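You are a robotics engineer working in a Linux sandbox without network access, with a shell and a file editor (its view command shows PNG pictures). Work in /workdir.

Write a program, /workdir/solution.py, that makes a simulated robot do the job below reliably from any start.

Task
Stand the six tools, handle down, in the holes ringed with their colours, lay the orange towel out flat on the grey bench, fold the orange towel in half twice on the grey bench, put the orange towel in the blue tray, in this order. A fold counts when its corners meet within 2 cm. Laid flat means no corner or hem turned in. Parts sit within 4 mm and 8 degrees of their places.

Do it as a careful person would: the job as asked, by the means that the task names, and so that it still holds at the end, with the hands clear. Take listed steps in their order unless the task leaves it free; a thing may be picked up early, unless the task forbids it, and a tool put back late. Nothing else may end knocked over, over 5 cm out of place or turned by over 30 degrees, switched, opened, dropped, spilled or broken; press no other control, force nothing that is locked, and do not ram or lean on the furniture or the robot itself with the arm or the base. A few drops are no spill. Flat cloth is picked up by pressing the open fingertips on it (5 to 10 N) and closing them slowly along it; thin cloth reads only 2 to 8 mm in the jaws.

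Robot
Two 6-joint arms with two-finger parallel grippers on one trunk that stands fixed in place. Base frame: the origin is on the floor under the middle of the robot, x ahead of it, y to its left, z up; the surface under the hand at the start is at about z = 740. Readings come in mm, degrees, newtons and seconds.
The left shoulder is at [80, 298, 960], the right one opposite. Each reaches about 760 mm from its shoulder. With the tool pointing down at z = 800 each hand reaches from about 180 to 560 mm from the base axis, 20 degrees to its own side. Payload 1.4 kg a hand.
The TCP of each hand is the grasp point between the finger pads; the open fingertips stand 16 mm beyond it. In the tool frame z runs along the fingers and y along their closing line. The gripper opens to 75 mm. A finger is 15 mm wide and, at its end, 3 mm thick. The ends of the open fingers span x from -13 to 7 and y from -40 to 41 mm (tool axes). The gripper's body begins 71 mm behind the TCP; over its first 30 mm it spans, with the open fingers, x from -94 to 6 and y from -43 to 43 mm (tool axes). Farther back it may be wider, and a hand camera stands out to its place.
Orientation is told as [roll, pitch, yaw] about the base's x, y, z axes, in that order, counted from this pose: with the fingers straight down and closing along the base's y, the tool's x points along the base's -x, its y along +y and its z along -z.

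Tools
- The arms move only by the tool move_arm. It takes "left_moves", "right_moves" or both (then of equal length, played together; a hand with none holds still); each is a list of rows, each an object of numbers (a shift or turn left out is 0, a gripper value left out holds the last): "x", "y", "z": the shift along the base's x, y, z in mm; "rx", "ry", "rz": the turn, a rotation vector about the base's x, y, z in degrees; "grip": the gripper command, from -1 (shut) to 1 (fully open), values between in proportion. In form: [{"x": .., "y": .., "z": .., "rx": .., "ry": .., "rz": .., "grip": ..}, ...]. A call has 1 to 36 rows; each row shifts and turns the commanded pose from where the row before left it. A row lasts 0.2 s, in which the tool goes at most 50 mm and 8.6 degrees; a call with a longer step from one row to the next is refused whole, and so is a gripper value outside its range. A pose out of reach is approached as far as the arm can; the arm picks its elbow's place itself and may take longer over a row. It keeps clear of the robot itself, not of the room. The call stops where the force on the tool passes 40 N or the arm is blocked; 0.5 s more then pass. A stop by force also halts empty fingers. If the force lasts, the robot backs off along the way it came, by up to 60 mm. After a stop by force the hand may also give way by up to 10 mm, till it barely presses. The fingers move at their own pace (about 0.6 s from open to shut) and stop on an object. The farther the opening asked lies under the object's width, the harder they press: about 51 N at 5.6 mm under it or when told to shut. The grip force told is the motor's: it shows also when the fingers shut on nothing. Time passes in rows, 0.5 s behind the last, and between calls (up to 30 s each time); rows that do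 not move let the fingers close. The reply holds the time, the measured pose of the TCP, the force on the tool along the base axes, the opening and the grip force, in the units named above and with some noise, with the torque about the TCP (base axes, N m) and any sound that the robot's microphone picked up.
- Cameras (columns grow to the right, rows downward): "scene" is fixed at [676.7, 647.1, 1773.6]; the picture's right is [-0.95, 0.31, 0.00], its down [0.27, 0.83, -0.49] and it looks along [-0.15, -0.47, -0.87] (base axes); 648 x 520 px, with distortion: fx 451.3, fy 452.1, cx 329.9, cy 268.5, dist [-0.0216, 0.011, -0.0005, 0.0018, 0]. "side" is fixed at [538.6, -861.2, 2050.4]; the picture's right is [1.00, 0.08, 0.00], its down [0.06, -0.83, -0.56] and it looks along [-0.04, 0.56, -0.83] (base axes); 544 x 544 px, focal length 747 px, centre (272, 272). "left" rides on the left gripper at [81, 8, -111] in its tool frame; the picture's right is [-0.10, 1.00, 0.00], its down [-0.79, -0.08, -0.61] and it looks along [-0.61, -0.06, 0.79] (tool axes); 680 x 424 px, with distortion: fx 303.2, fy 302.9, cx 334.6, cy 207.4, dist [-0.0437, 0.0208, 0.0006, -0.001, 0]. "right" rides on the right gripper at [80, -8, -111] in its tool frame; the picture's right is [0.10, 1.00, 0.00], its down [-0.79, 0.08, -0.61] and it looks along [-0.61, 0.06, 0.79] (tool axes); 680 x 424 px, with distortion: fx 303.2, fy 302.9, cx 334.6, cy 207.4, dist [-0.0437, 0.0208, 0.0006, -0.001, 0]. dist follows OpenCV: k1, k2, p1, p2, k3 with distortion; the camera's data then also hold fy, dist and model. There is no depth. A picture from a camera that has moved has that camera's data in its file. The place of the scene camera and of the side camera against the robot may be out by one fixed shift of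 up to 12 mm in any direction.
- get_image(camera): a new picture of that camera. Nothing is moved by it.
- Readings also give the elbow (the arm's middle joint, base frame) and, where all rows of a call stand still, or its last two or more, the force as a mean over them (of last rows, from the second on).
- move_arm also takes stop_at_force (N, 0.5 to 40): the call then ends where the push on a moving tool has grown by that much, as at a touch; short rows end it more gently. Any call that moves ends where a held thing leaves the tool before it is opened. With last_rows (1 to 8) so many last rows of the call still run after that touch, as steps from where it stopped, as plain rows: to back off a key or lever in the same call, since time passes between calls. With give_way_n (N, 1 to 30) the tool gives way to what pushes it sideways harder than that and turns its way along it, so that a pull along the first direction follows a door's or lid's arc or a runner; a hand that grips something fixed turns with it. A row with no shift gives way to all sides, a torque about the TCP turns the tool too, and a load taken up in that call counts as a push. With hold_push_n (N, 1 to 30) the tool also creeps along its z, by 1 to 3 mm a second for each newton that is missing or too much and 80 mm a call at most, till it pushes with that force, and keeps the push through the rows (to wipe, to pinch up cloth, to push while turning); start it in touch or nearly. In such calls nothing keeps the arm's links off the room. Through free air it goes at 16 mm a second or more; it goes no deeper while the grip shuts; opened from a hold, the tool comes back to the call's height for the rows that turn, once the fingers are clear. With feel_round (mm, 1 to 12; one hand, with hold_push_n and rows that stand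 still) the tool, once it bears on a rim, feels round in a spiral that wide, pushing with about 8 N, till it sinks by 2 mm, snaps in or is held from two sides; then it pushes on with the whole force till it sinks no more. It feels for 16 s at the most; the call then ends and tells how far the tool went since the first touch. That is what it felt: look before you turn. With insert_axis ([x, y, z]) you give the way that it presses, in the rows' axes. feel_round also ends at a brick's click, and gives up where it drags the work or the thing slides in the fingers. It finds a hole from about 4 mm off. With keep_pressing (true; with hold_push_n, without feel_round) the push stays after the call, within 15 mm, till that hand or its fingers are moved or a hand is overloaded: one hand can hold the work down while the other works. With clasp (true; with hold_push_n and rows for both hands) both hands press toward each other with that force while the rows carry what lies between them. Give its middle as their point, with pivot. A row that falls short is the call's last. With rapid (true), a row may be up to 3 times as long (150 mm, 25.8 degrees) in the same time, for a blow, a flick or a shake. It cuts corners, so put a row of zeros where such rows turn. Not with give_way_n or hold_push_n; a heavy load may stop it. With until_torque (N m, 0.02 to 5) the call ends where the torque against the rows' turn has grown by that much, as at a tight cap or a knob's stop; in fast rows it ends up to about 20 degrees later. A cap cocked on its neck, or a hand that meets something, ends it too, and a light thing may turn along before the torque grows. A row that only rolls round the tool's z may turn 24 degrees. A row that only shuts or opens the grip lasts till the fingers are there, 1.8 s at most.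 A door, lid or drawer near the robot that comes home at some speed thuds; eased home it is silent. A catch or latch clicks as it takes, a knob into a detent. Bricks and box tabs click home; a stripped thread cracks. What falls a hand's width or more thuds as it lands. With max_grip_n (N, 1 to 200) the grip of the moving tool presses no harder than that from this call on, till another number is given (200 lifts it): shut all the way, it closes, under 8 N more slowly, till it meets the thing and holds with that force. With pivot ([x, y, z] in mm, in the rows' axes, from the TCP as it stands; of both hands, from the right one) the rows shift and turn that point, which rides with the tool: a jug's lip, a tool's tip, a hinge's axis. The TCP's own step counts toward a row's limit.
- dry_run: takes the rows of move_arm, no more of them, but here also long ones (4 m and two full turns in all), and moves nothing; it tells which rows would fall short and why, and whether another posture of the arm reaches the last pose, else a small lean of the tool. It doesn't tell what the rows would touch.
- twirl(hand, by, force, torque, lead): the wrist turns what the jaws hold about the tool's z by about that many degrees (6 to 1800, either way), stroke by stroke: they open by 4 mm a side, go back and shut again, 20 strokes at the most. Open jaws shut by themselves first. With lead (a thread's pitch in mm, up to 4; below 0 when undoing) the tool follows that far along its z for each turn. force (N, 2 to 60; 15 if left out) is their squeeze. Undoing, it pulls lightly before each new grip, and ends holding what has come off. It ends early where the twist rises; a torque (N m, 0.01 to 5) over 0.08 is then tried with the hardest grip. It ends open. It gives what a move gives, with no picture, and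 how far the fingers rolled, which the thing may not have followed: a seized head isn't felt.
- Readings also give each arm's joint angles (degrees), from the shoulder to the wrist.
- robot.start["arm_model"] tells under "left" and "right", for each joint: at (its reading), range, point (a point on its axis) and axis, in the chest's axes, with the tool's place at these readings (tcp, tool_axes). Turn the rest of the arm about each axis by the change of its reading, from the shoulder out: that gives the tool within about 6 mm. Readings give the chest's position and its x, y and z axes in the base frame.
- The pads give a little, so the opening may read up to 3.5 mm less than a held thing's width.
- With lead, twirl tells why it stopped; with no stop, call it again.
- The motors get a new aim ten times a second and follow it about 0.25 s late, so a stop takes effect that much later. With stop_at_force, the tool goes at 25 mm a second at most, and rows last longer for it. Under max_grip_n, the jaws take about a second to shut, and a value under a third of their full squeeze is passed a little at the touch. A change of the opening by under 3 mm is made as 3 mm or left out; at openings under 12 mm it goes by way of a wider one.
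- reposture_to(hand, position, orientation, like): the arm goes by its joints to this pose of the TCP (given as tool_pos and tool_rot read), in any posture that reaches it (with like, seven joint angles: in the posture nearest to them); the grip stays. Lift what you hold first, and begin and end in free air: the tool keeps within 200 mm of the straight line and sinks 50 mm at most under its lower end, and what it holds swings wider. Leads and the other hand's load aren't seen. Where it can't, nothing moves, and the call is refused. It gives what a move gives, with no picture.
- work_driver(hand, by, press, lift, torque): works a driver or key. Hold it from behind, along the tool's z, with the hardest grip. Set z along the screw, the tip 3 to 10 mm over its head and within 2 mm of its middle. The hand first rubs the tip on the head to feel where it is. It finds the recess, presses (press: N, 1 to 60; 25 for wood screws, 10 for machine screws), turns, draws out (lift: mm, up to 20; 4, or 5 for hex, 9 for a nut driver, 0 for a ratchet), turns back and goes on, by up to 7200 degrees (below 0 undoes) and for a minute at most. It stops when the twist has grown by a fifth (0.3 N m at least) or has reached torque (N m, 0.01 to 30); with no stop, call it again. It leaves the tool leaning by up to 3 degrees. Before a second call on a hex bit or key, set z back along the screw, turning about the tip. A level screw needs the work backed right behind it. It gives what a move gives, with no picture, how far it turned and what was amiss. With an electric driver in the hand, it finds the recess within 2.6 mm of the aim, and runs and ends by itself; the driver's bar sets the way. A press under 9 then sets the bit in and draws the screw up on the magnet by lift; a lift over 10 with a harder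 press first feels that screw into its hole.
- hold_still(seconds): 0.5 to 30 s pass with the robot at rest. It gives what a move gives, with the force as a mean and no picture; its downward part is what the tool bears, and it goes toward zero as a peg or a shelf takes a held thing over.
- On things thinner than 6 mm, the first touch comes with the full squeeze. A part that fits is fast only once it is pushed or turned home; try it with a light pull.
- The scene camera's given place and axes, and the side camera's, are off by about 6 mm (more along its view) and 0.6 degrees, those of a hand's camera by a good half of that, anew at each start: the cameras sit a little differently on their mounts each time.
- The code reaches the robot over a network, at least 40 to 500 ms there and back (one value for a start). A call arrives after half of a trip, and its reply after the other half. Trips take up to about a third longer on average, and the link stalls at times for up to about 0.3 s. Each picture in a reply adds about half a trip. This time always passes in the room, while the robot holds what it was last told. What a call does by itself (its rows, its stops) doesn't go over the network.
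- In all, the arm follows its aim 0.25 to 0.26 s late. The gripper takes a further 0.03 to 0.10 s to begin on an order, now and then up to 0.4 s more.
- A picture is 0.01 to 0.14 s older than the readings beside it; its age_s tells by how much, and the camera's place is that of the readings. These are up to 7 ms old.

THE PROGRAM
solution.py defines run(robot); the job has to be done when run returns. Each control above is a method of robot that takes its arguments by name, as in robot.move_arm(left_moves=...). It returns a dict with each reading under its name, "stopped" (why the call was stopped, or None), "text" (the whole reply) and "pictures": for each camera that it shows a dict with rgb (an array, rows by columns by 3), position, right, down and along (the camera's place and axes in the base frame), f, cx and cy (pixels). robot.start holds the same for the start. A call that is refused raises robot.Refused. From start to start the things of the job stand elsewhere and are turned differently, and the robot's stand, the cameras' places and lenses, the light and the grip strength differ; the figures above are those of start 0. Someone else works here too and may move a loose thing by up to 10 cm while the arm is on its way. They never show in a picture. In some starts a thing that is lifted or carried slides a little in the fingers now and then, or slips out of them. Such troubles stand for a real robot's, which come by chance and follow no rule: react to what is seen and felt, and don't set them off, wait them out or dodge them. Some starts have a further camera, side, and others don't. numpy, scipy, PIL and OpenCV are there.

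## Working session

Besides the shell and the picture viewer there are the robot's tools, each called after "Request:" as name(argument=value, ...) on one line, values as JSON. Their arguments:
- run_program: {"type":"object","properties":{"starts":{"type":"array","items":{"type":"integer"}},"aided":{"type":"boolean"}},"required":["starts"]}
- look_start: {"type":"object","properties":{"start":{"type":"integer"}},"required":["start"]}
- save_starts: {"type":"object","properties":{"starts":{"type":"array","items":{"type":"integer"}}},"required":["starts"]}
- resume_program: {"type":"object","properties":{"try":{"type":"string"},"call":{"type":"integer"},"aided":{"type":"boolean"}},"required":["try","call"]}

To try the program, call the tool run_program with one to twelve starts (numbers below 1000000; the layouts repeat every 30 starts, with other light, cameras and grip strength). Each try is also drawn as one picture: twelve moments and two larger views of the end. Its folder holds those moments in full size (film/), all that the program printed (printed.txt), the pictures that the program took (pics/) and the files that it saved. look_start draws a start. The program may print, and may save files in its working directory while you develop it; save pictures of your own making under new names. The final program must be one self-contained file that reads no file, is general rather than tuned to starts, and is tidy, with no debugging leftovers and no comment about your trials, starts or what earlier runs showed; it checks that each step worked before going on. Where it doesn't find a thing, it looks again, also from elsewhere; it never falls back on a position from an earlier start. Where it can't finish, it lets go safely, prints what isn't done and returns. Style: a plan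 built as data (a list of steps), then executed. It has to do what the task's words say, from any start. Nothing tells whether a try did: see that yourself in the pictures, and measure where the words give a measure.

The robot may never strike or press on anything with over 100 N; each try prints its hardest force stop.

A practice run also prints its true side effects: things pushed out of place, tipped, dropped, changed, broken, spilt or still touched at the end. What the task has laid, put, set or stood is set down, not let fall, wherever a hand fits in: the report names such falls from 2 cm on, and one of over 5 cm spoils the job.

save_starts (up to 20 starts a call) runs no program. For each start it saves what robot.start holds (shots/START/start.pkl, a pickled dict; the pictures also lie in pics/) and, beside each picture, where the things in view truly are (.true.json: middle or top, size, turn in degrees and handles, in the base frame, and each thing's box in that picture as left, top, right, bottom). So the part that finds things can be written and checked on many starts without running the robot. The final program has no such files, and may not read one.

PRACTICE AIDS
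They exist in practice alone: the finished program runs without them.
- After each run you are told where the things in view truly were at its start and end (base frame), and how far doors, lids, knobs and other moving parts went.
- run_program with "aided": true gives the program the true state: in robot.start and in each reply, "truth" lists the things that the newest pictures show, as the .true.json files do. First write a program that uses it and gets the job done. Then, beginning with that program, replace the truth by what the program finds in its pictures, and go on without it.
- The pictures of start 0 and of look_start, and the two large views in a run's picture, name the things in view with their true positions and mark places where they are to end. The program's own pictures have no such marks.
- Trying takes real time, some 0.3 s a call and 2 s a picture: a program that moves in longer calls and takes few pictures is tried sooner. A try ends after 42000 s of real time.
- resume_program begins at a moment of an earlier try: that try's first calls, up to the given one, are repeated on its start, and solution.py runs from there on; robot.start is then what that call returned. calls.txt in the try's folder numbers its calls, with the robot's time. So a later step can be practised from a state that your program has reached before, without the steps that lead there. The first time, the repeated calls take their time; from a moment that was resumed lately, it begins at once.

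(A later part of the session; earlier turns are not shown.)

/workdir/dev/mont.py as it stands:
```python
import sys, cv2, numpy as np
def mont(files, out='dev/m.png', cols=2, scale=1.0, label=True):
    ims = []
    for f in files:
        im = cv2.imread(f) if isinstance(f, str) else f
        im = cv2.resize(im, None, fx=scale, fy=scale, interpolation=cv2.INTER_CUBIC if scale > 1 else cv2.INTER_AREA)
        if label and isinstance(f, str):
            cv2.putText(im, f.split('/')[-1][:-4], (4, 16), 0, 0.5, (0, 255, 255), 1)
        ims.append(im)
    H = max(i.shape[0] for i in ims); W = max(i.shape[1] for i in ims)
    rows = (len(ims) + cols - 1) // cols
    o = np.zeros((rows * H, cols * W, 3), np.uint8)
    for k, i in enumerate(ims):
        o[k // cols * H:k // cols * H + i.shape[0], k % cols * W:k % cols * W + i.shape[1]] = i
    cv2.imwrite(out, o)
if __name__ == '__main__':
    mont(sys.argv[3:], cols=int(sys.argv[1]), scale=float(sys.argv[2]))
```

```bash
cd /workdir/dev/src; cat 76_fold* 90_plan*; cat ../t14.py
```

```text
# ---------------------------------------------------------------- folding the towel
# A state of the towel: its height at the near, right, far and left side, the bounds of its length (along x) and width,
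# how far a corner may be missing, the area that creases may cover, and the corners at which folded corners have to meet.

State = namedtuple('State', 'heights least most lack creases meeting')
SPREAD = State((LAYER,) * 4, (345, 270), (430, 315), 20, np.inf, ())
FLAT = State((LAYER,) * 4, (398, 285), (430, 312), 14, 400, ())
HALVED = State((16, 12, 12, 12), (188, 275), (225, 328), 24, np.inf, (2, 3))
TURNED = State((12, 12, 12, 16), (275, 188), (328, 225), 24, np.inf, (1, 2))
QUARTERED = State((24, 22, 22, 26), (132, 178), (172, 230), 34, np.inf, (2,))
CORNERS_MEET = 20.0
PEER_DISTANCE = 178.0

HEM_INSET = 21.0
HOVER = 60.0  # the height from which a hand looks at its corner
# A fold: the state before it; how far the hands lean and roll for the pinch, how deep and hard they take the hem and how far they go along with it;
# how high they draw the hem, the length that is laid over, how far they roll to lay it down and how far they may part;
# and where each hand ends, ahead and to the left of the place on the far hem that matches its grip.
Fold = namedtuple('Fold', 'state lean opening depth force follow lift radius roll stretch ends release')
# The first fold lays its upper layer a little to the left, which the thickness of the second takes back.
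FIRST_FOLD = Fold(FLAT, 8.0, 54.0, 42.0, 4.0, 0.0, 250.0, 168.0, 0.0, 25.0, {'left': (-38, 15, 0), 'right': (-45, 10, 0)}, ((12, 6), (52, 8), (58, 80)))
SECOND_FOLD = Fold(TURNED, 21.0, 62.0, 53.0, 8.0, 28.0, 116.0, 111.0, 15.0, 8.0, {'left': (-37, -3, 0), 'right': (-38, -5, 0)}, ((22, 0), (26, 14), (62, 14), (66, 80)))
OWN_CORNERS = {'left': (0, 3), 'right': (1, 2)}  # the near and the far one


def peer(scene, arm, target, direction, yaw):
    """A close view of a target along a direction, with the hand's heading as near to yaw as it can be."""
    other, options = scene.rig.other(arm), []
    for swerve in range(-180, 180, 15):
        R = swing_onto(-UP, direction) @ hand_axes(yaw + swerve, -17)
        options.append((0.5 * abs(swerve), (target - PEER_DISTANCE * direction - R @ arm.mount()[0], R)))
    cost, pose = cheapest(scene, arm, options, FULL_OPENING, rest_pose(other))
    LOG('   peer', arm.name, target, direction, yaw, cost, yaw_of(pose[1]), arm.slack(pose), scene.room(arm, pose, FULL_OPENING))
    if cost > 150:
        return None
    travel(scene, {arm: pose, other: rest_pose(other)}, {arm: FULL_OPENING}, rest=4)
    return look(scene, arm.name, (target[:2] - 90, target[:2] + 90))


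def layer_corners(view, corner, outward, top):
    """Seen from above, the corner of the uppermost layer, which ends where the shading steps, and the ends of what stands out under it."""
    plan = Plan(corner[:2] - 75, corner[:2] + 75, 0.5)
    shading = plan.lay(view, np.log(view.rgb[..., :2].astype(np.float32).sum(2) + 10), top)
    fine, coarse = (np.dstack(np.gradient(cv2.GaussianBlur(shading, (0, 0), s), plan.cell)) for s in (1.6, 5.6))
    steps = length(fine - coarse)
    stack = (plan.lay(view, view.towel.astype(np.float32), top) > 0.5) & (length(plan.xy - corner[:2]) < 75)
    if stack.sum() < 2000:
        raise Failure('its corner is not in view')
    even = steps < max(3.5 * np.median(steps[stack]), 0.008)
    upper, points = largest_patch(cv2.morphologyEx((stack & even).astype(np.uint8), cv2.MORPH_OPEN, disc(6)) > 0), []
    for mask, swerve in ((upper, 0), (stack, -28), (stack, 0), (stack, 28)):
        out = plan.xy[mask] @ along(outward + swerve)[:2]
        points.append(plan.xy[mask][out > out.max() - 1].mean(0))
    points[0] += 4 * along(outward)[:2]
    return np.array(points)


def corner_gap(scene, arm, corner, outward, floor, top, slants=()):
    """How far the corners that lie stacked at one corner of the towel are apart."""
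    view = peer(scene, arm, at_height(corner, top), -UP, outward + 180)
    if view is None:
        return np.inf
    points = layer_corners(view, corner, outward, top)
    views = [view] + [peer(scene, arm, at_height(points[2], (floor + top) / 2), np.cos(np.radians(dip)) * along(outward + a) - np.sin(np.radians(dip)) * UP, outward + a) for a, dip in slants]
    DUMP('peer', (views, corner, outward, floor, top, slants, np.array(STACK())))
    LOG('  PEER', _STATE['n'], arm.name, floor, top, cdist(points, points).max(), STACK())
    return cdist(points, points).max()


def lies_as(state, scene, views):
    """Whether the towel lies as a full, smooth rectangle of this state's size; notes its corners."""
    footprint = towel_footprint(views, BENCH + np.mean(state.heights) / 2)
    box = footprint.box()
    if box is None:
        return False
    scene.towel, seen, share = fit_towel(views, box, state.heights, 0.08)
    sizes = sizes_of(scene.towel).reshape(2, 2)[:, ::-1]
    lack, creased = footprint.lack_at(scene.towel), footprint.creased_within(scene.towel, 0)
    LOG('  slab', scene.towel.astype(int).tolist(), sizes.ravel().round(), share, 'lack', lack, 'creased', creased, CORNERS())
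    return (sizes > state.least).all() and (sizes < state.most).all() and share > 0.68 and lack.max() < state.lack and creased < state.creases


def lies_folded(state, scene, views):
    """Whether the towel lies in this state, with its corners meeting."""
    if not lies_as(state, scene, views):
        return False
    gaps = [corner_gap(scene, scene.rig.left if k in OWN_CORNERS['left'] else scene.rig.right, scene.towel[k], frame_yaw(scene.towel) + 135 + 90 * k,
                       BENCH, BENCH + state.heights[2] + 2, ((135, 32), (135, 20)) if state is QUARTERED else ()) for k in state.meeting]
    LOG('  GAPS', np.array(gaps), STACK())
    return max(gaps) < CORNERS_MEET


def sight_corner(view, state, corners, k):
    """One of the towel's corners, refitted to the rims close by it."""
    uv = rim_of(view, view.towel, view.tray)
    close = length(view.on_level(uv, BENCH + LAYER)[:, :2] - corners[k]) < 80
    fitted, seen, share = fit_slab([(view, uv[close])], corners, state.heights, 1.0)
    LOG('  corner', view.name, k, fitted[k], fitted[k] - corners[k], seen, share)
    return at_height(fitted[k] if min(seen[k], seen[k - 1]) > 20 else corners[k], BENCH)


def sight_towel(scene, arm, state, k):
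    """One of the towel's corners and the heading of its sides, as the hand above that corner sees them."""
    view = look(scene, arm.name)
    DUMP('hover', [view])
    corners, seen, share = fit_towel([view], scene.towel, state.heights, 0.15)
    LOG('  sight', arm.name, (corners - scene.towel).round().tolist(), seen, share)
    if share < 0.55 or min(seen[k], seen[k - 1]) < 30 or length(corners - scene.towel).min() > 22:
        raise Failure('the towel has moved')
    return sight_corner(view, state, corners, k), frame_yaw(corners)


def check_grips(scene, grips, opening):
    for arm, pose in grips.items():
        if arm.slack(pose) < 0 or scene.room(arm, pose, opening) < 3:
            raise Failure('the %s hand cannot get at the towel' % arm.name)


def hem_axes(fold, arm, ahead, roll=0.0):
    return turn(roll * along(ahead + 90)) @ hand_axes(ahead - 90 * arm.side, fold.lean)


def take_hem(scene, fold):
    """Pinches the near hem by its corners; returns the heading across it, and how far from its side of the towel each hand has it."""
    arms, ahead = scene.rig.arms.values(), heading(scene.towel[1] - scene.towel[0]) + 90

    def grips_at(corners):
        grips = {arm: tips_at(corner + rz(ahead) @ [fold.depth - fold.opening / 2, -arm.side * HEM_INSET, 0], hem_axes(fold, arm, ahead, -3)) for arm, corner in corners.items()}
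        check_grips(scene, grips, fold.opening)
        return grips

    grips = grips_at({arm: at_height(scene.towel[OWN_CORNERS[arm.name][0]], BENCH) for arm in arms})
    travel(scene, {arm: raised(grip, HOVER) for arm, grip in grips.items()}, dict.fromkeys(arms, fold.opening), rest=4)
    corners = {arm: sight_towel(scene, arm, fold.state, OWN_CORNERS[arm.name][0])[0] for arm in arms}
    if fold.state is FLAT: ORDER()
    pinch(scene.rig, {arm: (pose, shifted(pose, fold.follow * along(ahead))) for arm, pose in grips_at(corners).items()}, fold.opening, fold.force)
    check_holding(arms)
    LOG('  held', *[x for arm in arms for x in ((tips_of(arm.pose) - corners[arm]) @ rz(ahead), arm.width)], STACK())
    return ahead, {arm: (tips_of(arm.pose) - corners[arm]) @ along(ahead + 90) for arm in arms}


def sight_hem(scene, fold, arm, middle, ahead):
    """The last strip of what lies on the bench ahead of the hands, as this hand sees it; None if its hem does not lie clean."""
    view = look(scene, arm.name)
    DUMP('apex', [view])
    footprint, width = towel_footprint([view]), sizes_of(scene.towel)[2]
    forth, across = ((footprint.cells - middle[:2]) @ rz(ahead)[:2, :2]).T
    if (abs(across) < width / 2).sum() < 500:
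        return None
    strip = rectangle(middle + (np.percentile(forth[abs(across) < width / 2], 99) - 45) * along(ahead), ahead, (45, width / 2))
    corners, seen, share = fit_towel([view], strip, fold.state.heights, 0.12)
    lack = footprint.lack_at(corners[2:])
    LOG('  apex', arm.name, arm.width, corners[2:].round().tolist(), (corners - strip)[2:].round().tolist(), seen, share, 'lack', lack, CORNERS())
    return corners if seen[2] > 60 and lack.max() < 6 + fold.state.lack else None


def fold_over(scene, fold):
    """Lifts the near hem, which draws the far one into reach, and lays it onto that one, each hand by the sight of its own corner."""
    rig, arms = scene.rig, scene.rig.arms.values()
    ahead, insets = take_hem(scene, fold)
    held = {arm: at_height(tips_of(arm.pose), BENCH) for arm in arms}
    middle, gap = sum(held.values()) / 2, length(held[rig.left] - held[rig.right])

    def carry_hem(points, way, speed):
        carry_cloth(scene, {arm: [(point + s * along(ahead) + z * UP, hem_axes(fold, arm, ahead, roll)) for s, z, roll in way] for arm, point in points.items()}, speed, rest=4)

    def ends_for(corners):
        ends = {arm: corner + rz(ahead) @ fold.ends[arm.name] + insets[arm] * along(ahead + 90) for arm, corner in corners.items()}
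        ends[rig.left] -= max(length(ends[rig.left] - ends[rig.right]) - gap - fold.stretch, 0) * along(ahead + 90)
        return ends

    back = np.clip(scene.workplace[0] + 12 - middle[0], -70, 10)
    carry_hem({arm: point + 3 * arm.side * along(ahead + 90) for arm, point in held.items()}, [(0, 60, 0), (back, fold.lift, 0), (back, fold.radius, 0)], 110)
    strips = [strip for arm in arms for strip in [sight_hem(scene, fold, arm, middle, ahead)] if strip is not None]
    if not strips:
        raise Failure('the far hem does not lie clean')
    strip = np.mean(strips, 0)
    ahead = heading(strip[3] - strip[2]) - 90
    carry_hem(ends_for({arm: at_height(strip[OWN_CORNERS[arm.name][1]], BENCH) for arm in arms}), [(-0.84 * fold.radius, 1.02 * fold.radius, 0), (-45, HOVER, fold.roll)], 90)
    views = [look(scene, arm.name) for arm in arms]
    DUMP('near', views)
    ends = ends_for({arm: sight_corner(view, fold.state, strip, OWN_CORNERS[arm.name][1]) for arm, view in zip(arms, views)})
    carry_hem(ends, [(0, 10 + fold.state.heights[2], fold.roll)], 60)
    LOG('  before', *[x for arm in ends for x in (tips_of(arm.pose) - ends[arm], arm.width)], STACK())
    rig.settle({arm: tips_at(end + (10 + fold.state.heights[2]) * UP, arm.pose[1]) for arm, end in ends.items()}, 2.0, 16 * UP, (1, 1, 0.3), tries=3)
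    LOG('  down', *[x for arm in ends for x in (ends[arm][:2], (tips_of(arm.pose) - ends[arm]), arm.width)], 'gap', gap, length(ends[rig.left] - ends[rig.right]), STACK())
    let_go(scene, dict.fromkeys(arms, [s * along(ahead) + z * UP for s, z in fold.release]), 50)


def lies_halved(scene, views):
    return lies_as(TURNED, scene, views) or lies_folded(HALVED, scene, views)


def turning_left(scene):
    """The turn and the shift that bring the halved towel lengthwise onto the workplace."""
    corners, sizes = scene.towel, sizes_of(scene.towel)
    angle = wrap(-frame_yaw(corners) + 90 * (sizes[0] > sizes[1]) + 45, 180) - 45
    return angle, scene.workplace + [TOWEL_WIDTH / 2 + 12, 0] - corners.mean(0)


def lies_turned(scene, views):
    if not lies_as(TURNED, scene, views):
        return False
    angle, shift = turning_left(scene)
    return abs(angle) < 10 and -30 < shift[0] < 20 and abs(shift[1]) < 30


def turn_towel(scene):
    """Slides the halved towel round by two fingertips until it lies lengthwise."""
    angle, shift = turning_left(scene)
    middle, radius = at_height(scene.towel.mean(0), BENCH + 2 * LAYER), 120.0
    start, angle = 33 - angle, 1.05 * angle
    LOG('  TURN', angle, shift, start, STACK())
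    slide(scene, {arm: [(middle + s * at_height(shift, 0) + arm.side * (radius + s * abs(angle) / 30) * along(start + s * angle), hand_axes(start + s * angle - 85))
                        for s in np.linspace(0, 1, 2 + int(abs(angle) / 18))] for arm in scene.rig.arms.values()})


# ---------------------------------------------------------------- putting the towel in the tray
# The folded towel is carried by the corner at which its own four corners lie, so that these cannot part.

Hold = namedtuple('Hold', 'across opening depth follow side run')
HANG_HEIGHT = 272.0
HOLD = Hold(90.0, 64.0, 56.0, 27.0, 30.0, 20.0)
# The way by which it is laid down: the distance from where the hand ends, the height, and the hand's roll.
LANDING = (190, HANG_HEIGHT, 12), (180, 200, 12), (120, 150, 12), (50, 80, 15), (10, 35, 20), (0, 14, 20)


def packet_axes(inward, lean, roll):
    """The right hand's axes across the folded towel's corner, rolled so that the outer finger stands lower."""
    return turn(-roll * along(inward + 90)) @ hand_axes(inward - 90, lean)


def packet_grip(scene, corner, inward):
    """The least lean with which the right hand reaches the folded towel's corner, and its poses as it begins to close and as it ends."""
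    arm, point = scene.rig.right, corner + rz(inward) @ [HOLD.depth - HOLD.opening / 2, HOLD.side, 0]
    for lean in (6, 12, 18, 24, 30):
        grip = (tips_at(point + HOLD.opening / 2 * np.sin(np.radians(14)) * UP, packet_axes(inward, lean, 14)),
                tips_at(point + HOLD.follow * along(inward), packet_axes(inward, lean, 30)))
        if min(map(arm.slack, grip)) > 6:
            break
    check_grips(scene, {arm: raised(grip[0], 4)}, HOLD.opening)
    return lean, grip


def take_packet(scene):
    """Pinches the folded towel by its open corner, with the outer finger on the bench, and lifts it until it hangs; returns the hand's lean."""
    rig, arm = scene.rig, scene.rig.right
    _, grip = packet_grip(scene, at_height(scene.towel[2], BENCH), frame_yaw(scene.towel) + HOLD.across)
    travel(scene, {arm: raised(grip[0], 80), rig.left: rest_pose(rig.left)}, {arm: HOLD.opening}, rest=4)
    corner, yaw = sight_towel(scene, arm, QUARTERED, 2)
    inward = yaw + HOLD.across
    lean, grip = packet_grip(scene, corner, inward)
    pinch(rig, {arm: grip}, HOLD.opening, 9.0)
    check_holding([arm])
    tips = tips_of(arm.pose)
    LOG('  HELD', arm.width, lean, (tips - corner) @ rz(inward), ((STACK() - tips) @ rz(inward)).round().tolist())
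    carry_cloth(scene, {arm: [(tips + s * along(inward + HOLD.run) + z * UP, packet_axes(inward, lean, 12)) for s, z in ((10, 60), (60, 150), (110, HANG_HEIGHT))]}, speed=100, rest=2)
    LOG('  HUNG', arm.width, ((STACK() - tips_of(arm.pose)) @ rz(inward)).round().tolist())
    return lean


def lay_packet(scene, frame, lean, way, rest):
    """Takes the hanging towel along a part of the way by which it comes to lie lengthwise about the origin of a frame."""
    grip = np.array([-94, -75, TRAY_FLOOR]) + rz(HOLD.across - 90) @ [HOLD.depth - HOLD.opening / 2 + HOLD.follow - 6, HOLD.side, 0]
    arm, end, inward = scene.rig.right, frame[0] + frame[1] @ grip, heading(frame[1][:, 0]) + HOLD.across - 90
    carry_cloth(scene, {arm: [(end + s * along(inward + HOLD.run) + z * UP, packet_axes(inward, lean, roll)) for s, z, roll in way]}, speed=100, rest=rest)
    LOG('  IN', arm.width, (tips_of(arm.pose) - end) @ rz(inward), ((STACK() - end) @ rz(inward)).round().tolist())
    return inward


def put_in_tray(scene):
    """Lays the folded towel into the tray, which is looked at anew while the towel hangs over it."""
    rig = scene.rig
    lean = take_packet(scene)
    lay_packet(scene, scene.tray.pose, lean, LANDING[:1], 4)
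    views = [look(scene, name) for name in ['right', *rig.fixed]]
    DUMP('lifted', views)
    fit_tray(scene, views)
    scene.tray_touched = True
    inward = lay_packet(scene, scene.tray.pose, lean, LANDING, 2)
    let_go(scene, {rig.right: [s * along(inward) + z * UP for s, z in ((-10, 10), (-50, 22), (-56, 90))]}, 50)


def lies_in_tray(scene, views):
    """Whether the towel lies within the tray's walls and has kept its shape, as seen from above."""
    find_tray(scene, views[1:3])
    look_at(scene.rig, scene.rig.right, scene.tray.pose[0], 400)
    views = [look(scene, 'right')]
    DUMP('intray', views)
    fit_tray(scene, views)
    footprint = towel_footprint(views, BENCH + 22)
    box = footprint.box()
    if box is None:
        return False
    beyond, sizes = np.percentile(outside_sides(scene.tray.corners, footprint.cells).max(1), 99.5), np.sort(sizes_of(box)[:2])
    LOG('  in tray', footprint.area, sizes, footprint.area / sizes.prod(), beyond, scene.tray.to_local(at_height(box.mean(0), BENCH)), frame_yaw(box) - scene.tray.yaw, scene.tray.pose[0], scene.tray.yaw, CORNERS())
    if beyond > 2 or (sizes < QUARTERED.least).any() or (sizes > np.add(QUARTERED.most, 12)).any() or footprint.area < 0.78 * sizes.prod():
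        return False
    gap = corner_gap(scene, scene.rig.right, box[1], frame_yaw(box) - 135, BENCH + TRAY_FLOOR, BENCH + TRAY_FLOOR + 24, ((135, 30), (180, 34), (225, 36)))
    LOG('  TRAY GAP', gap, frame_yaw(box), STACK())
    return gap < CORNERS_MEET


# ---------------------------------------------------------------- the plan
# A step's check, if it has one, tells from fresh views of the bench whether its result holds.

Step = namedtuple('Step', 'name action check tries')


def build_plan(scene):
    """The tools from the middle of the board outward, then the towel."""
    colours = sorted(COLOURS, key=lambda colour: abs(NOTCH_X[scene.board.notches[colour]] + 12))
    return [Step('stand the %s tool in its hole' % colour, partial(stand_tool, colour=colour), None, 1) for colour in colours] + [
        Step('lay the towel flat', lay_flat, lies_flat, 12),
        Step('fold the towel in half', partial(fold_over, fold=FIRST_FOLD), lies_halved, 12),
        Step('turn the towel lengthwise', turn_towel, lies_turned, 24),
        Step('fold the towel in half again', partial(fold_over, fold=SECOND_FOLD), partial(lies_folded, QUARTERED), 9),
        Step('put the towel in the tray', put_in_tray, lies_in_tray, 5),
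        Step('put the tray back', return_tray, None, 2),
        Step('see that all tools stand', check_tools, None, 2)]


def attempt(name, action, *arguments):
    """The result of an action, True if it has none, or False if it fails."""
    try:
        result = action(*arguments)
    except TROUBLES as trouble:
        print('Could not %s: %s.' % (name, trouble))
        LOG('TROUBLE', trouble, CORNERS(), '' if isinstance(trouble, Failure) else traceback.format_exc())
        return False
    return True if result is None else result


def inspect(scene):
    """Frees both hands and returns fresh views of the bench."""
    arms = list(scene.rig.arms.values())
    put_down(scene, arms)
    views = overview(scene, arms)
    DUMP('after', views)
    if fit_tray(scene, views[1:3]):
        scene.book_tray()
    return views


def execute(scene, plan):
    """Works through the plan, going back as far as a failed step has undone earlier ones; returns the steps left undone."""
    used, k, missed = dict.fromkeys(plan, 0), 0, 0
    while k < len(plan) and used[plan[k]] < plan[k].tries:
        step = plan[k]
        used[step] += 1
        LOG('STEP', step.name)
        worked = attempt(step.name, step.action, scene)
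        if not step.check:
            k += worked
            CHECKPOINT(step.name, scene)
            continue
        views = attempt('look at the bench', inspect, scene)
        if not views:
            withdraw(scene.rig)
            views = attempt('look at the bench', inspect, scene)
        if not views:
            break
        if worked and attempt('check the towel', step.check, scene, views):
            LOG('DONE', step.name, REPORT(), STACK())
            CHECKPOINT(step.name, scene)
            k, missed = k + 1, 0
        else:
            LOG('NOT DONE', step.name, REPORT(), STACK())
            CHECKPOINT('not ' + step.name, scene)
            if _STATE['t'] > VAR.get('until', 1e9): return plan[k:]
            missed += 1
            while plan[k - 1].check and not (missed < 4 and attempt('check the towel', plan[k - 1].check, scene, views)):
                k -= 1
    return plan[k:]


def run(robot):
    robot = Spy(robot); VAR.update(MAIN_VAR)
    scene = Scene(robot)
    if attempt('find the tools', survey, scene):
        CHECKPOINT('surveyed', scene)
        undone = [step.name for step in execute(scene, build_plan(scene))]
        if undone and scene.tray:
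            attempt('put the tray back', return_tray, scene)
    else:
        undone = ['the whole job']
    attempt('take the hands clear', withdraw, scene.rig)
    LOG('LEFT', undone, REPORT())
    print('Not done: %s.' % '; '.join(undone) if undone else 'All done.')
HOLDS = {'V2': Hold(90, 64, 56, 27, 30, 20), 'V4': Hold(90, 73, 64, 31, 30, 20)}
def carries(scene):
    global HOLD
    VAR['k'] += 1; name = list(HOLDS)[VAR['k'] % 2]
    HOLD = HOLDS[name]; LOG('CARRY', name, frame_yaw(scene.towel), STACK())
    put_in_tray(scene)
def run(robot):
    global CORNERS_MEET
    robot = Spy(robot)
    scene = Scene(robot); rig = scene.rig
    survey(scene)
    CHECKPOINT('surveyed', scene)
    r = np.random.default_rng(int(abs(robot.start['left_tool_pos'][0] * 10 + robot.start['right_tool_pos'][1] * 1000)))
    VAR.update(until=1450, rng=r, k=int(r.integers(2))); CORNERS_MEET = 70
    plan = build_plan(scene)
    plan[10] = plan[10]._replace(action=carries)
    LOG('LEFT', [s.name for s in execute(scene, plan[:11])])
    while _STATE['t'] < 1020:
        LOG('LEFT', [s.name for s in execute(scene, [Step('', lambda s: None, None, 1)] + plan[6:11])])
    LOG('LEFT', [s.name for s in execute(scene, plan[11:])])
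    withdraw(rig)
```

```bash
cd /workdir; grep -h "PEER" runs/085_start*/log.txt | cut -c1-260 | head -80; cat dev/env.py | head -40; cat dev/devlib.py | head -120
```

```text
 666.9 #356   PEER 40 right 740.0 754.0 18.59 | [[519.0,64.0,743.0],[520.0,73.0,749.0],[521.0,-232.0,746.0],[522.0,-213.0,750.0]]
 674.5 #358   PEER 41 left 740.0 754.0 4.29 | [[519.0,64.0,743.0],[520.0,73.0,749.0],[521.0,-232.0,746.0],[522.0,-213.0,750.0]]
 763.0 #403   PEER 49 right 740.0 764.0 24.53 | [[485.0,-181.0,743.0],[497.0,-181.0,747.0],[479.0,-181.0,763.0],[498.0,-185.0,755.0]]
 831.4 #433   PEER 54 right 744.0 768.0 27.12 | [[424.0,-475.0,747.0],[426.0,-480.0,752.0],[408.0,-457.0,761.0],[414.0,-480.0,757.0]]
 622.9 #373   PEER 38 right 740.0 754.0 20.66 | [[524.0,159.0,743.0],[525.0,169.0,754.0],[510.0,-136.0,743.0],[519.0,-122.0,746.0]]
 630.5 #375   PEER 39 left 740.0 754.0 6.01 | [[524.0,159.0,743.0],[525.0,169.0,754.0],[510.0,-136.0,743.0],[519.0,-122.0,746.0]]
 711.9 #420   PEER 47 right 740.0 764.0 18.22 | [[496.0,-88.0,743.0],[506.0,-91.0,749.0],[495.0,-89.0,765.0],[511.0,-93.0,759.0]]
 769.3 #447   PEER 52 right 744.0 768.0 19.0 | [[342.0,-391.0,747.0],[342.0,-398.0,752.0],[340.0,-387.0,768.0],[343.0,-401.0,766.0]]
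1359.7 #733   PEER 87 right 740.0 754.0 27.68 | [[523.0,158.0,743.0],[524.0,164.0,758.0],[512.0,-139.0,743.0],[532.0,-121.0,743.0]]
1367.3 #735   PEER 88 left 740.0 754.0 4.46 | [[523.0,158.0,743.0],[524.0,164.0,758.0],[512.0,-139.0,743.0],[532.0,-121.0,743.0]]
1452.1 #783   PEER 96 right 740.0 764.0 26.92 | [[482.0,-95.0,743.0],[490.0,-97.0,752.0],[475.0,-70.0,778.0],[489.0,-97.0,758.0]]
1513.3 #813   PEER 101 right 744.0 768.0 2.8 | [[374.0,-380.0,747.0],[344.0,-389.0,747.0],[352.0,-380.0,776.0],[339.0,-390.0,752.0]]
 754.5 #441   PEER 43 right 740.0 754.0 17.1 | [[502.0,154.0,743.0],[516.0,152.0,749.0],[455.0,-138.0,744.0],[459.0,-124.0,749.0]]
 761.7 #443   PEER 44 left 740.0 754.0 4.3 | [[502.0,154.0,743.0],[516.0,152.0,749.0],[455.0,-138.0,744.0],[459.0,-124.0,749.0]]
 839.3 #487   PEER 52 right 740.0 764.0 22.18 | [[466.0,-57.0,743.0],[467.0,-71.0,748.0],[449.0,-67.0,764.0],[471.0,-67.0,761.0]]
 898.9 #517   PEER 57 right 744.0 768.0 20.99 | [[322.0,-355.0,749.0],[335.0,-358.0,753.0],[324.0,-343.0,773.0],[324.0,-362.0,764.0]]
1448.5 #788   PEER 91 right 740.0 754.0 5.43 | [[486.0,184.0,743.0],[441.0,194.0,755.0],[475.0,-109.0,753.0],[464.0,-85.0,783.0]]
1455.7 #790   PEER 92 left 740.0 754.0 30.65 | [[486.0,184.0,743.0],[441.0,194.0,755.0],[475.0,-109.0,753.0],[464.0,-85.0,783.0]]
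1536.6 #837   PEER 100 right 740.0 764.0 40.31 | [[467.0,-51.0,743.0],[476.0,0.0,754.0],[455.0,-59.0,758.0],[478.0,-21.0,771.0]]
1598.4 #866   PEER 105 right 744.0 768.0 36.79 | [[352.0,-363.0,751.0],[399.0,-363.0,768.0],[334.0,-339.0,750.0],[367.0,-367.0,765.0]]
 617.9 #354   PEER 39 right 740.0 754.0 12.45 | [[514.0,95.0,743.0],[516.0,100.0,750.0],[498.0,-200.0,747.0],[500.0,-189.0,754.0]]
 625.4 #356   PEER 40 left 740.0 754.0 6.05 | [[514.0,95.0,743.0],[516.0,100.0,750.0],[498.0,-200.0,747.0],[500.0,-189.0,754.0]]
 708.7 #400   PEER 48 right 740.0 764.0 20.04 | [[491.0,-137.0,743.0],[496.0,-138.0,749.0],[477.0,-146.0,769.0],[496.0,-147.0,754.0]]
 771.0 #428   PEER 53 right 744.0 768.0 21.43 | [[485.0,-455.0,747.0],[489.0,-459.0,751.0],[467.0,-434.0,760.0],[470.0,-455.0,750.0]]
1255.7 #657   PEER 82 right 740.0 754.0 12.06 | [[504.0,100.0,754.0],[509.0,105.0,760.0],[512.0,-193.0,743.0],[513.0,-179.0,761.0]]
1263.4 #659   PEER 83 left 740.0 754.0 4.64 | [[504.0,100.0,754.0],[509.0,105.0,760.0],[512.0,-193.0,743.0],[513.0,-179.0,761.0]]
1348.6 #706   PEER 91 right 740.0 764.0 20.48 | [[486.0,-137.0,743.0],[490.0,-139.0,748.0],[478.0,-137.0,770.0],[496.0,-137.0,753.0]]
1410.4 #734   PEER 96 right 744.0 768.0 17.41 | [[472.0,-439.0,747.0],[469.0,-443.0,752.0],[471.0,-437.0,769.0],[473.0,-452.0,755.0]]
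 569.9 #337   PEER 35 right 740.0 754.0 25.46 | [[493.0,94.0,743.0],[490.0,107.0,753.0],[481.0,-201.0,744.0],[488.0,-180.0,749.0]]
 577.4 #339   PEER 36 left 740.0 754.0 6.29 | [[493.0,94.0,743.0],[490.0,107.0,753.0],[481.0,-201.0,744.0],[488.0,-180.0,749.0]]
 659.5 #386   PEER 44 right 740.0 764.0 14.06 | [[450.0,-155.0,743.0],[462.0,-154.0,747.0],[451.0,-159.0,765.0],[464.0,-163.0,757.0]]
 723.3 #416   PEER 49 right 744.0 768.0 12.6 | [[336.0,-442.0,747.0],[332.0,-447.0,752.0],[321.0,-437.0,769.0],[326.0,-445.0,769.0]]
1221.2 #662   PEER 78 right 740.0 754.0 19.63 | [[485.0,107.0,743.0],[480.0,115.0,756.0],[472.0,-190.0,743.0],[471.0,-172.0,749.0]]
1228.7 #664   PEER 79 left 740.0 754.0 11.88 | [[485.0,107.0,743.0],[480.0,115.0,756.0],[472.0,-190.0,743.0],[471.0,-172.0,749.0]]
1307.2 #709   PEER 87 right 740.0 764.0 17.6 | [[454.0,-140.0,743.0],[463.0,-136.0,749.0],[452.0,-145.0,765.0],[466.0,-140.0,758.0]]
1363.3 #736   PEER 92 right 744.0 768.0 16.33 | [[324.0,-429.0,747.0],[324.0,-435.0,752.0],[313.0,-423.0,766.0],[317.0,-439.0,759.0]]
1390.9 #700   PEER 61 right 740.0 754.0 15.89 | [[497.0,121.0,743.0],[486.0,131.0,762.0],[486.0,-172.0,743.0],[488.0,-157.0,751.0]]
1398.7 #702   PEER 62 left 740.0 754.0 17.57 | [[497.0,121.0,743.0],[486.0,131.0,762.0],[486.0,-172.0,743.0],[488.0,-157.0,751.0]]
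1483.6 #747   PEER 70 right 740.0 764.0 26.27 | [[454.0,-133.0,743.0],[467.0,-129.0,753.0],[458.0,-119.0,776.0],[475.0,-131.0,758.0]]
1550.2 #777   PEER 75 right 744.0 768.0 21.35 | [[359.0,-389.0,747.0],[350.0,-403.0,775.0],[358.0,-396.0,792.0],[351.0,-414.0,781.0]]
 789.6 #375   PEER 40 right 740.0 754.0 15.38 | [[495.0,145.0,743.0],[497.0,149.0,754.0],[488.0,-151.0,744.0],[492.0,-139.0,750.0]]
 797.7 #377   PEER 41 left 740.0 754.0 6.67 | [[495.0,145.0,743.0],[497.0,149.0,754.0],[488.0,-151.0,744.0],[492.0,-139.0,750.0]]
 898.2 #423   PEER 49 right 740.0 764.0 17.39 | [[474.0,-113.0,743.0],[480.0,-114.0,748.0],[490.0,-109.0,763.0],[506.0,-106.0,755.0]]
 971.1 #452   PEER 54 right 744.0 768.0 11.24 | [[310.0,-414.0,748.0],[311.0,-422.0,762.0],[312.0,-442.0,771.0],[307.0,-450.0,753.0]]
1463.5 #651   PEER 81 right 740.0 754.0 16.0 | [[507.0,121.0,743.0],[489.0,129.0,764.0],[483.0,-172.0,747.0],[485.0,-158.0,752.0]]
1471.8 #653   PEER 82 left 740.0 754.0 29.39 | [[507.0,121.0,743.0],[489.0,129.0,764.0],[483.0,-172.0,747.0],[485.0,-158.0,752.0]]
1573.5 #700   PEER 90 right 740.0 764.0 21.68 | [[490.0,-114.0,743.0],[499.0,-102.0,754.0],[487.0,-120.0,767.0],[501.0,-113.0,767.0]]
1648.4 #730   PEER 95 right 744.0 768.0 31.72 | [[324.0,-438.0,747.0],[323.0,-453.0,752.0],[315.0,-422.0,762.0],[309.0,-456.0,753.0]]
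1106.3 #528   PEER 58 right 740.0 754.0 14.49 | [[513.0,100.0,743.0],[515.0,109.0,748.0],[492.0,-195.0,743.0],[489.0,-183.0,750.0]]
1114.0 #530   PEER 59 left 740.0 754.0 5.08 | [[513.0,100.0,743.0],[515.0,109.0,748.0],[492.0,-195.0,743.0],[489.0,-183.0,750.0]]
1204.2 #575   PEER 67 right 740.0 764.0 20.47 | [[483.0,-122.0,743.0],[491.0,-123.0,748.0],[490.0,-123.0,771.0],[512.0,-121.0,755.0]]
1266.6 #602   PEER 72 right 744.0 768.0 14.98 | [[320.0,-391.0,747.0],[320.0,-397.0,752.0],[319.0,-401.0,771.0],[321.0,-417.0,760.0]]
 708.7 #418   PEER 44 right 740.0 754.0 28.26 | [[510.0,136.0,743.0],[504.0,140.0,748.0],[504.0,-159.0,743.0],[523.0,-138.0,747.0]]
 716.3 #420   PEER 45 left 740.0 754.0 11.93 | [[510.0,136.0,743.0],[504.0,140.0,748.0],[504.0,-159.0,743.0],[523.0,-138.0,747.0]]
 800.8 #466   PEER 53 right 740.0 764.0 22.2 | [[471.0,-116.0,743.0],[477.0,-110.0,747.0],[472.0,-92.0,782.0],[492.0,-111.0,755.0]]
 865.5 #496   PEER 58 right 744.0 768.0 6.97 | [[426.0,-367.0,747.0],[427.0,-377.0,748.0],[429.0,-374.0,780.0],[431.0,-392.0,753.0]]
1417.9 #760   PEER 91 right 740.0 754.0 22.01 | [[517.0,142.0,743.0],[517.0,151.0,752.0],[502.0,-151.0,748.0],[514.0,-136.0,743.0]]
1425.6 #762   PEER 92 left 740.0 754.0 5.48 | [[517.0,142.0,743.0],[517.0,151.0,752.0],[502.0,-151.0,748.0],[514.0,-136.0,743.0]]
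1511.3 #810   PEER 100 right 740.0 764.0 19.13 | [[476.0,-103.0,743.0],[484.0,-104.0,748.0],[484.0,-103.0,764.0],[499.0,-111.0,756.0]]
1575.3 #840   PEER 105 right 744.0 768.0 11.71 | [[430.0,-379.0,747.0],[420.0,-376.0,752.0],[421.0,-379.0,766.0],[419.0,-391.0,759.0]]
 767.4 #475   PEER 61 right 740.0 754.0 13.22 | [[521.0,61.0,743.0],[521.0,68.0,753.0],[519.0,-234.0,746.0],[522.0,-224.0,750.0]]
 774.9 #477   PEER 62 left 740.0 754.0 3.05 | [[521.0,61.0,743.0],[521.0,68.0,753.0],[519.0,-234.0,746.0],[522.0,-224.0,750.0]]
1227.3 #696   PEER 92 right 740.0 754.0 13.59 | [[517.0,55.0,743.0],[514.0,56.0,749.0],[522.0,-241.0,743.0],[523.0,-230.0,749.0]]
1234.9 #698   PEER 93 left 740.0 754.0 9.25 | [[517.0,55.0,743.0],[514.0,56.0,749.0],[522.0,-241.0,743.0],[523.0,-230.0,749.0]]
1323.1 #743   PEER 101 right 740.0 764.0 20.14 | [[476.0,-196.0,743.0],[476.0,-194.0,749.0],[476.0,-193.0,767.0],[496.0,-195.0,757.0]]
1384.7 #770   PEER 106 right 744.0 768.0 19.2 | [[372.0,-459.0,747.0],[371.0,-462.0,752.0],[365.0,-460.0,767.0],[367.0,-478.0,758.0]]
 879.8 #458   PEER 49 right 740.0 754.0 25.02 | [[500.0,146.0,743.0],[499.0,155.0,757.0],[491.0,-149.0,743.0],[502.0,-129.0,761.0]]
 887.4 #460   PEER 50 left 740.0 754.0 7.12 | [[500.0,146.0,743.0],[499.0,155.0,757.0],[491.0,-149.0,743.0],[502.0,-129.0,761.0]]
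 998.9 #520   PEER 59 right 740.0 764.0 13.08 | [[485.0,-93.0,743.0],[495.0,-91.0,749.0],[494.0,-100.0,773.0],[504.0,-108.0,743.0]]
1064.4 #550   PEER 64 right 744.0 768.0 6.05 | [[551.0,-393.0,749.0],[555.0,-405.0,753.0],[534.0,-410.0,770.0],[539.0,-413.0,747.0]]
1086.1 #506   PEER 57 right 740.0 754.0 20.22 | [[494.0,73.0,746.0],[489.0,85.0,752.0],[495.0,-218.0,743.0],[503.0,-202.0,746.0]]
1094.3 #508   PEER 58 left 740.0 754.0 13.32 | [[494.0,73.0,746.0],[489.0,85.0,752.0],[495.0,-218.0,743.0],[503.0,-202.0,746.0]]
1189.4 #555   PEER 66 right 740.0 764.0 18.12 | [[469.0,-178.0,744.0],[481.0,-174.0,748.0],[463.0,-180.0,777.0],[477.0,-186.0,763.0]]
1262.4 #585   PEER 71 right 744.0 768.0 23.21 | [[345.0,-448.0,747.0],[348.0,-457.0,752.0],[337.0,-440.0,770.0],[334.0,-452.0,760.0]]
import glob, sys
sys.path.insert(0, '/workdir/dev')
for _f in sorted(glob.glob('/workdir/dev/src/[0-9]*.py')) + ['/workdir/dev/devlib.py']:
    exec(compile(open(_f).read(), _f, 'exec'))
ALIAS()
from mont import mont
def LOG(*a): print(*[round(float(x), 2) if isinstance(x, (float, np.floating)) else x for x in a])
def SAVE(name, image): pass
def DUMP(name, thing): pass
def load(f): return pickle.load(open(f, 'rb'))
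import json
def picture_of(f):
    p = json.load(open(f[:-4] + '.json')); p['rgb'] = cv2.imread(f)[..., ::-1].copy(); return p
class Replay:
    "gives the pictures of a run in their order"
    def __init__(self, run):
        self.start = load('/workdir/shots/%s/start.pkl' % run.split('start')[1])
        self.files = [f for f in sorted(glob.glob('/workdir/runs/%s/pics/*.png' % run)) if not os.path.basename(f).startswith('000')]
    def get_image(self, camera):
        f = self.files.pop(0); assert camera in os.path.basename(f), (f, camera)
        return {'pictures': {camera: picture_of(f)}}
def survey_views(run, n=14):
    r = Replay(run); rig = Rig(r); views = []
    while len(views) < n:
        name = os.path.basename(r.files[0])[:-4].split('_')[-1]
        if name == 'right' and len(views) > 4 and views[-1].name == 'left': break
        views.append(rig.look(name))
    return rig, views
class Fake:
    "a robot that goes exactly where it is told"
    Refused = Exception
    def __init__(self, scene): self.scene = scene
def fake(scene):
    rig = scene.rig
    def play(aims, grips=None, rest=0, **k):
        for a in aims:
            a.aim = aims[a][-1]; a.q = a.aim.copy()
            if grips and a in grips: a.width = max(grips[a][-1], 4)
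        return True
    rig.play = play


# ======== development helpers (not part of the final program)
import copy, os, pickle, time, traceback
np.set_printoptions(precision=1, suppress=True, linewidth=220)
_STATE = dict(t=0.0, calls=0, truth={}, n=0)
def LOG(*a):
    with open('log.txt', 'a') as f:
        print('%6.1f #%d' % (_STATE['t'], _STATE['calls']), *[round(float(x), 2) if isinstance(x, (float, np.floating)) else x for x in a], file=f)
def SAVE(name, image):
    _STATE['n'] += 1
    cv2.imwrite('d%03d_%s.png' % (_STATE['n'], name), np.ascontiguousarray(image[..., ::-1]) if image.ndim == 3 else image)
def DUMP(name, thing):
    _STATE['n'] += 1
    pickle.dump(thing, open('d%03d_%s.pkl' % (_STATE['n'], name), 'wb'))
def TRUTH(name):
    return _STATE['truth'].get(name)
def ALIAS():
    import sys, types
    m = types.ModuleType('<run_path>'); m.__dict__.update(globals()); sys.modules['<run_path>'] = m
def _slim(self):
    d = dict(self.__dict__); d.pop('lab', None); d['free'] = d['free'].astype(np.uint8); return d
def _fat(self, d):
    self.__dict__.update(d); self.free = self.free.astype(np.float32); self.lab = cv2.cvtColor(self.rgb.astype(np.float32) / 255, cv2.COLOR_RGB2Lab)
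View.__getstate__, View.__setstate__ = _slim, _fat
class Spy:
    def __init__(self, robot):
        ALIAS()
        self._r = robot; self.start = robot.start; self.Refused = robot.Refused
        self._see(robot.start)
    def _see(self, r):
        _STATE['t'] = r.get('t', _STATE['t'])
        for o in r.get('truth', []):
            if 'top' in o: _STATE.setdefault('places', {})[o['name']] = o
            if 'centre' in o: _STATE['truth'][o['name']] = o
        odd = {k: v for k, v in r.items() if not any(s in k for s in ('tool_', 'ft_force', 'torque', 'gripper_', 'joint angles', 'elbow', 'chest', 'truth', 'pictures', 'text', 'arm_model', 'joints allow', 'mean force', 'taken', 'stops so far', 'stopped in')) and k != 't' and v}
        if odd: LOG('  REPLY', odd)
    def __getattr__(self, name):
        def call(**k):
            r = getattr(self._r, name)(**k)
            _STATE['calls'] += 1
            self._see(r)
            return r
        return call
def CHECKPOINT(tag, scene, *things):
    robot, scene.rig.robot = scene.rig.robot, None
    pickle.dump((scene, things), open('cp_%d.pkl' % _STATE['calls'], 'wb'))
    scene.rig.robot = robot
    LOG('checkpoint', tag)
def RESTORE(robot, path):
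    scene, things = pickle.load(open(path, 'rb'))
    scene.rig.robot = robot
    if getattr(scene, 'tray', None) is None:
        scene.tray = None
    _STATE['calls'] = int(path.split('_')[-1][:-4])
    return (scene, *things)
def TOWEL():
    o = TRUTH('orange towel')
    return np.array(o['own_corners'])
def SNAP(rig, tag, names=None):
    views = [rig.look(n) for n in (names or rig.fixed)]
    DUMP(tag, views)
    o = TRUTH('orange towel') or {}
    LOG('SNAP', _STATE['n'], tag, np.array(o.get('own_corners', [])).astype(int).tolist(), o.get('lies_open'), o.get('top_z'), {k: v for k, v in o.items() if k not in ('name', 'centre', 'corners', 'own_corners', 'lies_open', 'top_z', 'box')})
    return views
def TRUE_TRAY(scene):
    o = TRUTH('blue tray') or _STATE['places']['blue tray']
    scene.tray = Tray(level_pose(o.get('centre', o.get('top')), wrap(o['yaw'] + 90, 180)))
def P(*a): return np.array(a, float)
def two(rig, a, b, Ra, Rb):
    return {rig.left: (np.array(a, float), Ra), rig.right: (np.array(b, float), Rb)}
def go(rig, *steps, **k):
    LOG('   slack', [[round(a.slack(p)) for a, p in poses.items()] for poses in steps])
    rig.move({a: [poses[a] for poses in steps] for a in steps[0]}, **k)
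def VARIANT(base, variants):
    "the variant for this try, by the number of its folder"
    import glob
    n = max(int(os.path.basename(d)[:3]) for d in glob.glob('/workdir/runs/[0-9]*'))
    LOG('VARIANT', n, os.getcwd(), variants[(n - base) % len(variants)])
    return variants[(n - base) % len(variants)]
def CORNERS():
    o = TRUTH('orange towel') or {}
    return '| %s %s' % (str(np.array(o.get('own_corners', [])).astype(int).tolist()).replace(' ', ''), o.get('lies_open'))
VAR = {}
def REPORT():
    o = TRUTH('orange towel'); t = TRUTH('blue tray')
    if not o: return ''
    c = np.array(o['own_corners']); d = cdist(c[:, :2], c[:, :2]); order = c[:, 2].argsort()
    return 'open %s top %s pairs %s by height %s tray %s' % (o.get('lies_open'), o.get('top_z'), d[np.triu_indices(4, 1)].round(), (c[order] - c[order[0]] * [1, 1, 0]).astype(int).tolist(), t and (t['centre'], t['yaw']))
def AUTORESTORE(robot):
    import glob, re
    best = (1e9, None)
    for log in glob.glob('/workdir/runs/*/log.txt'):
        for t, n in re.findall(r'([\d.]+) #(\d+) checkpoint', open(log).read()):
            path = os.path.dirname(log) + '/cp_%s.pkl' % n
            if abs(float(t) - robot.start['t']) < 1.5 and os.path.exists(path):
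                s, _ = pickle.load(open(path, 'rb'))
                d = sum(length(forward(a.side, a.q)[0] - robot.start[a.name + '_tool_pos']) for a in s.rig.arms.values()) + abs(float(t) - robot.start['t'])
                best = min(best, (d, path))
    out = RESTORE(robot, best[1])
    LOG('restored', best)
    for a in out[0].rig.arms.values():
        a.read(robot.start)
    return out
def ORDER():
    "truth indices: A1 (lower, left), A2 (upper, left), B1 (lower, right), B2 (upper, right) of the halved towel"
    if not TRUTH('orange towel'): return
    c = TOWEL(); o = c[:, 0].argsort(); held, free = o[:2], o[2:]
    held = held[np.argsort(-c[held, 1])]; free = free[np.argsort(-c[free, 1])]
    VAR['order'] = [free[0], held[0], free[1], held[1]]
class _Rows(np.ndarray):
    def __str__(self): return '| ' + str(np.asarray(self).round(1).tolist()).replace(' ', '')
def STACK():
    return (TOWEL()[VAR['order']] if 'order' in VAR else np.zeros((4, 3))).view(_Rows)
```

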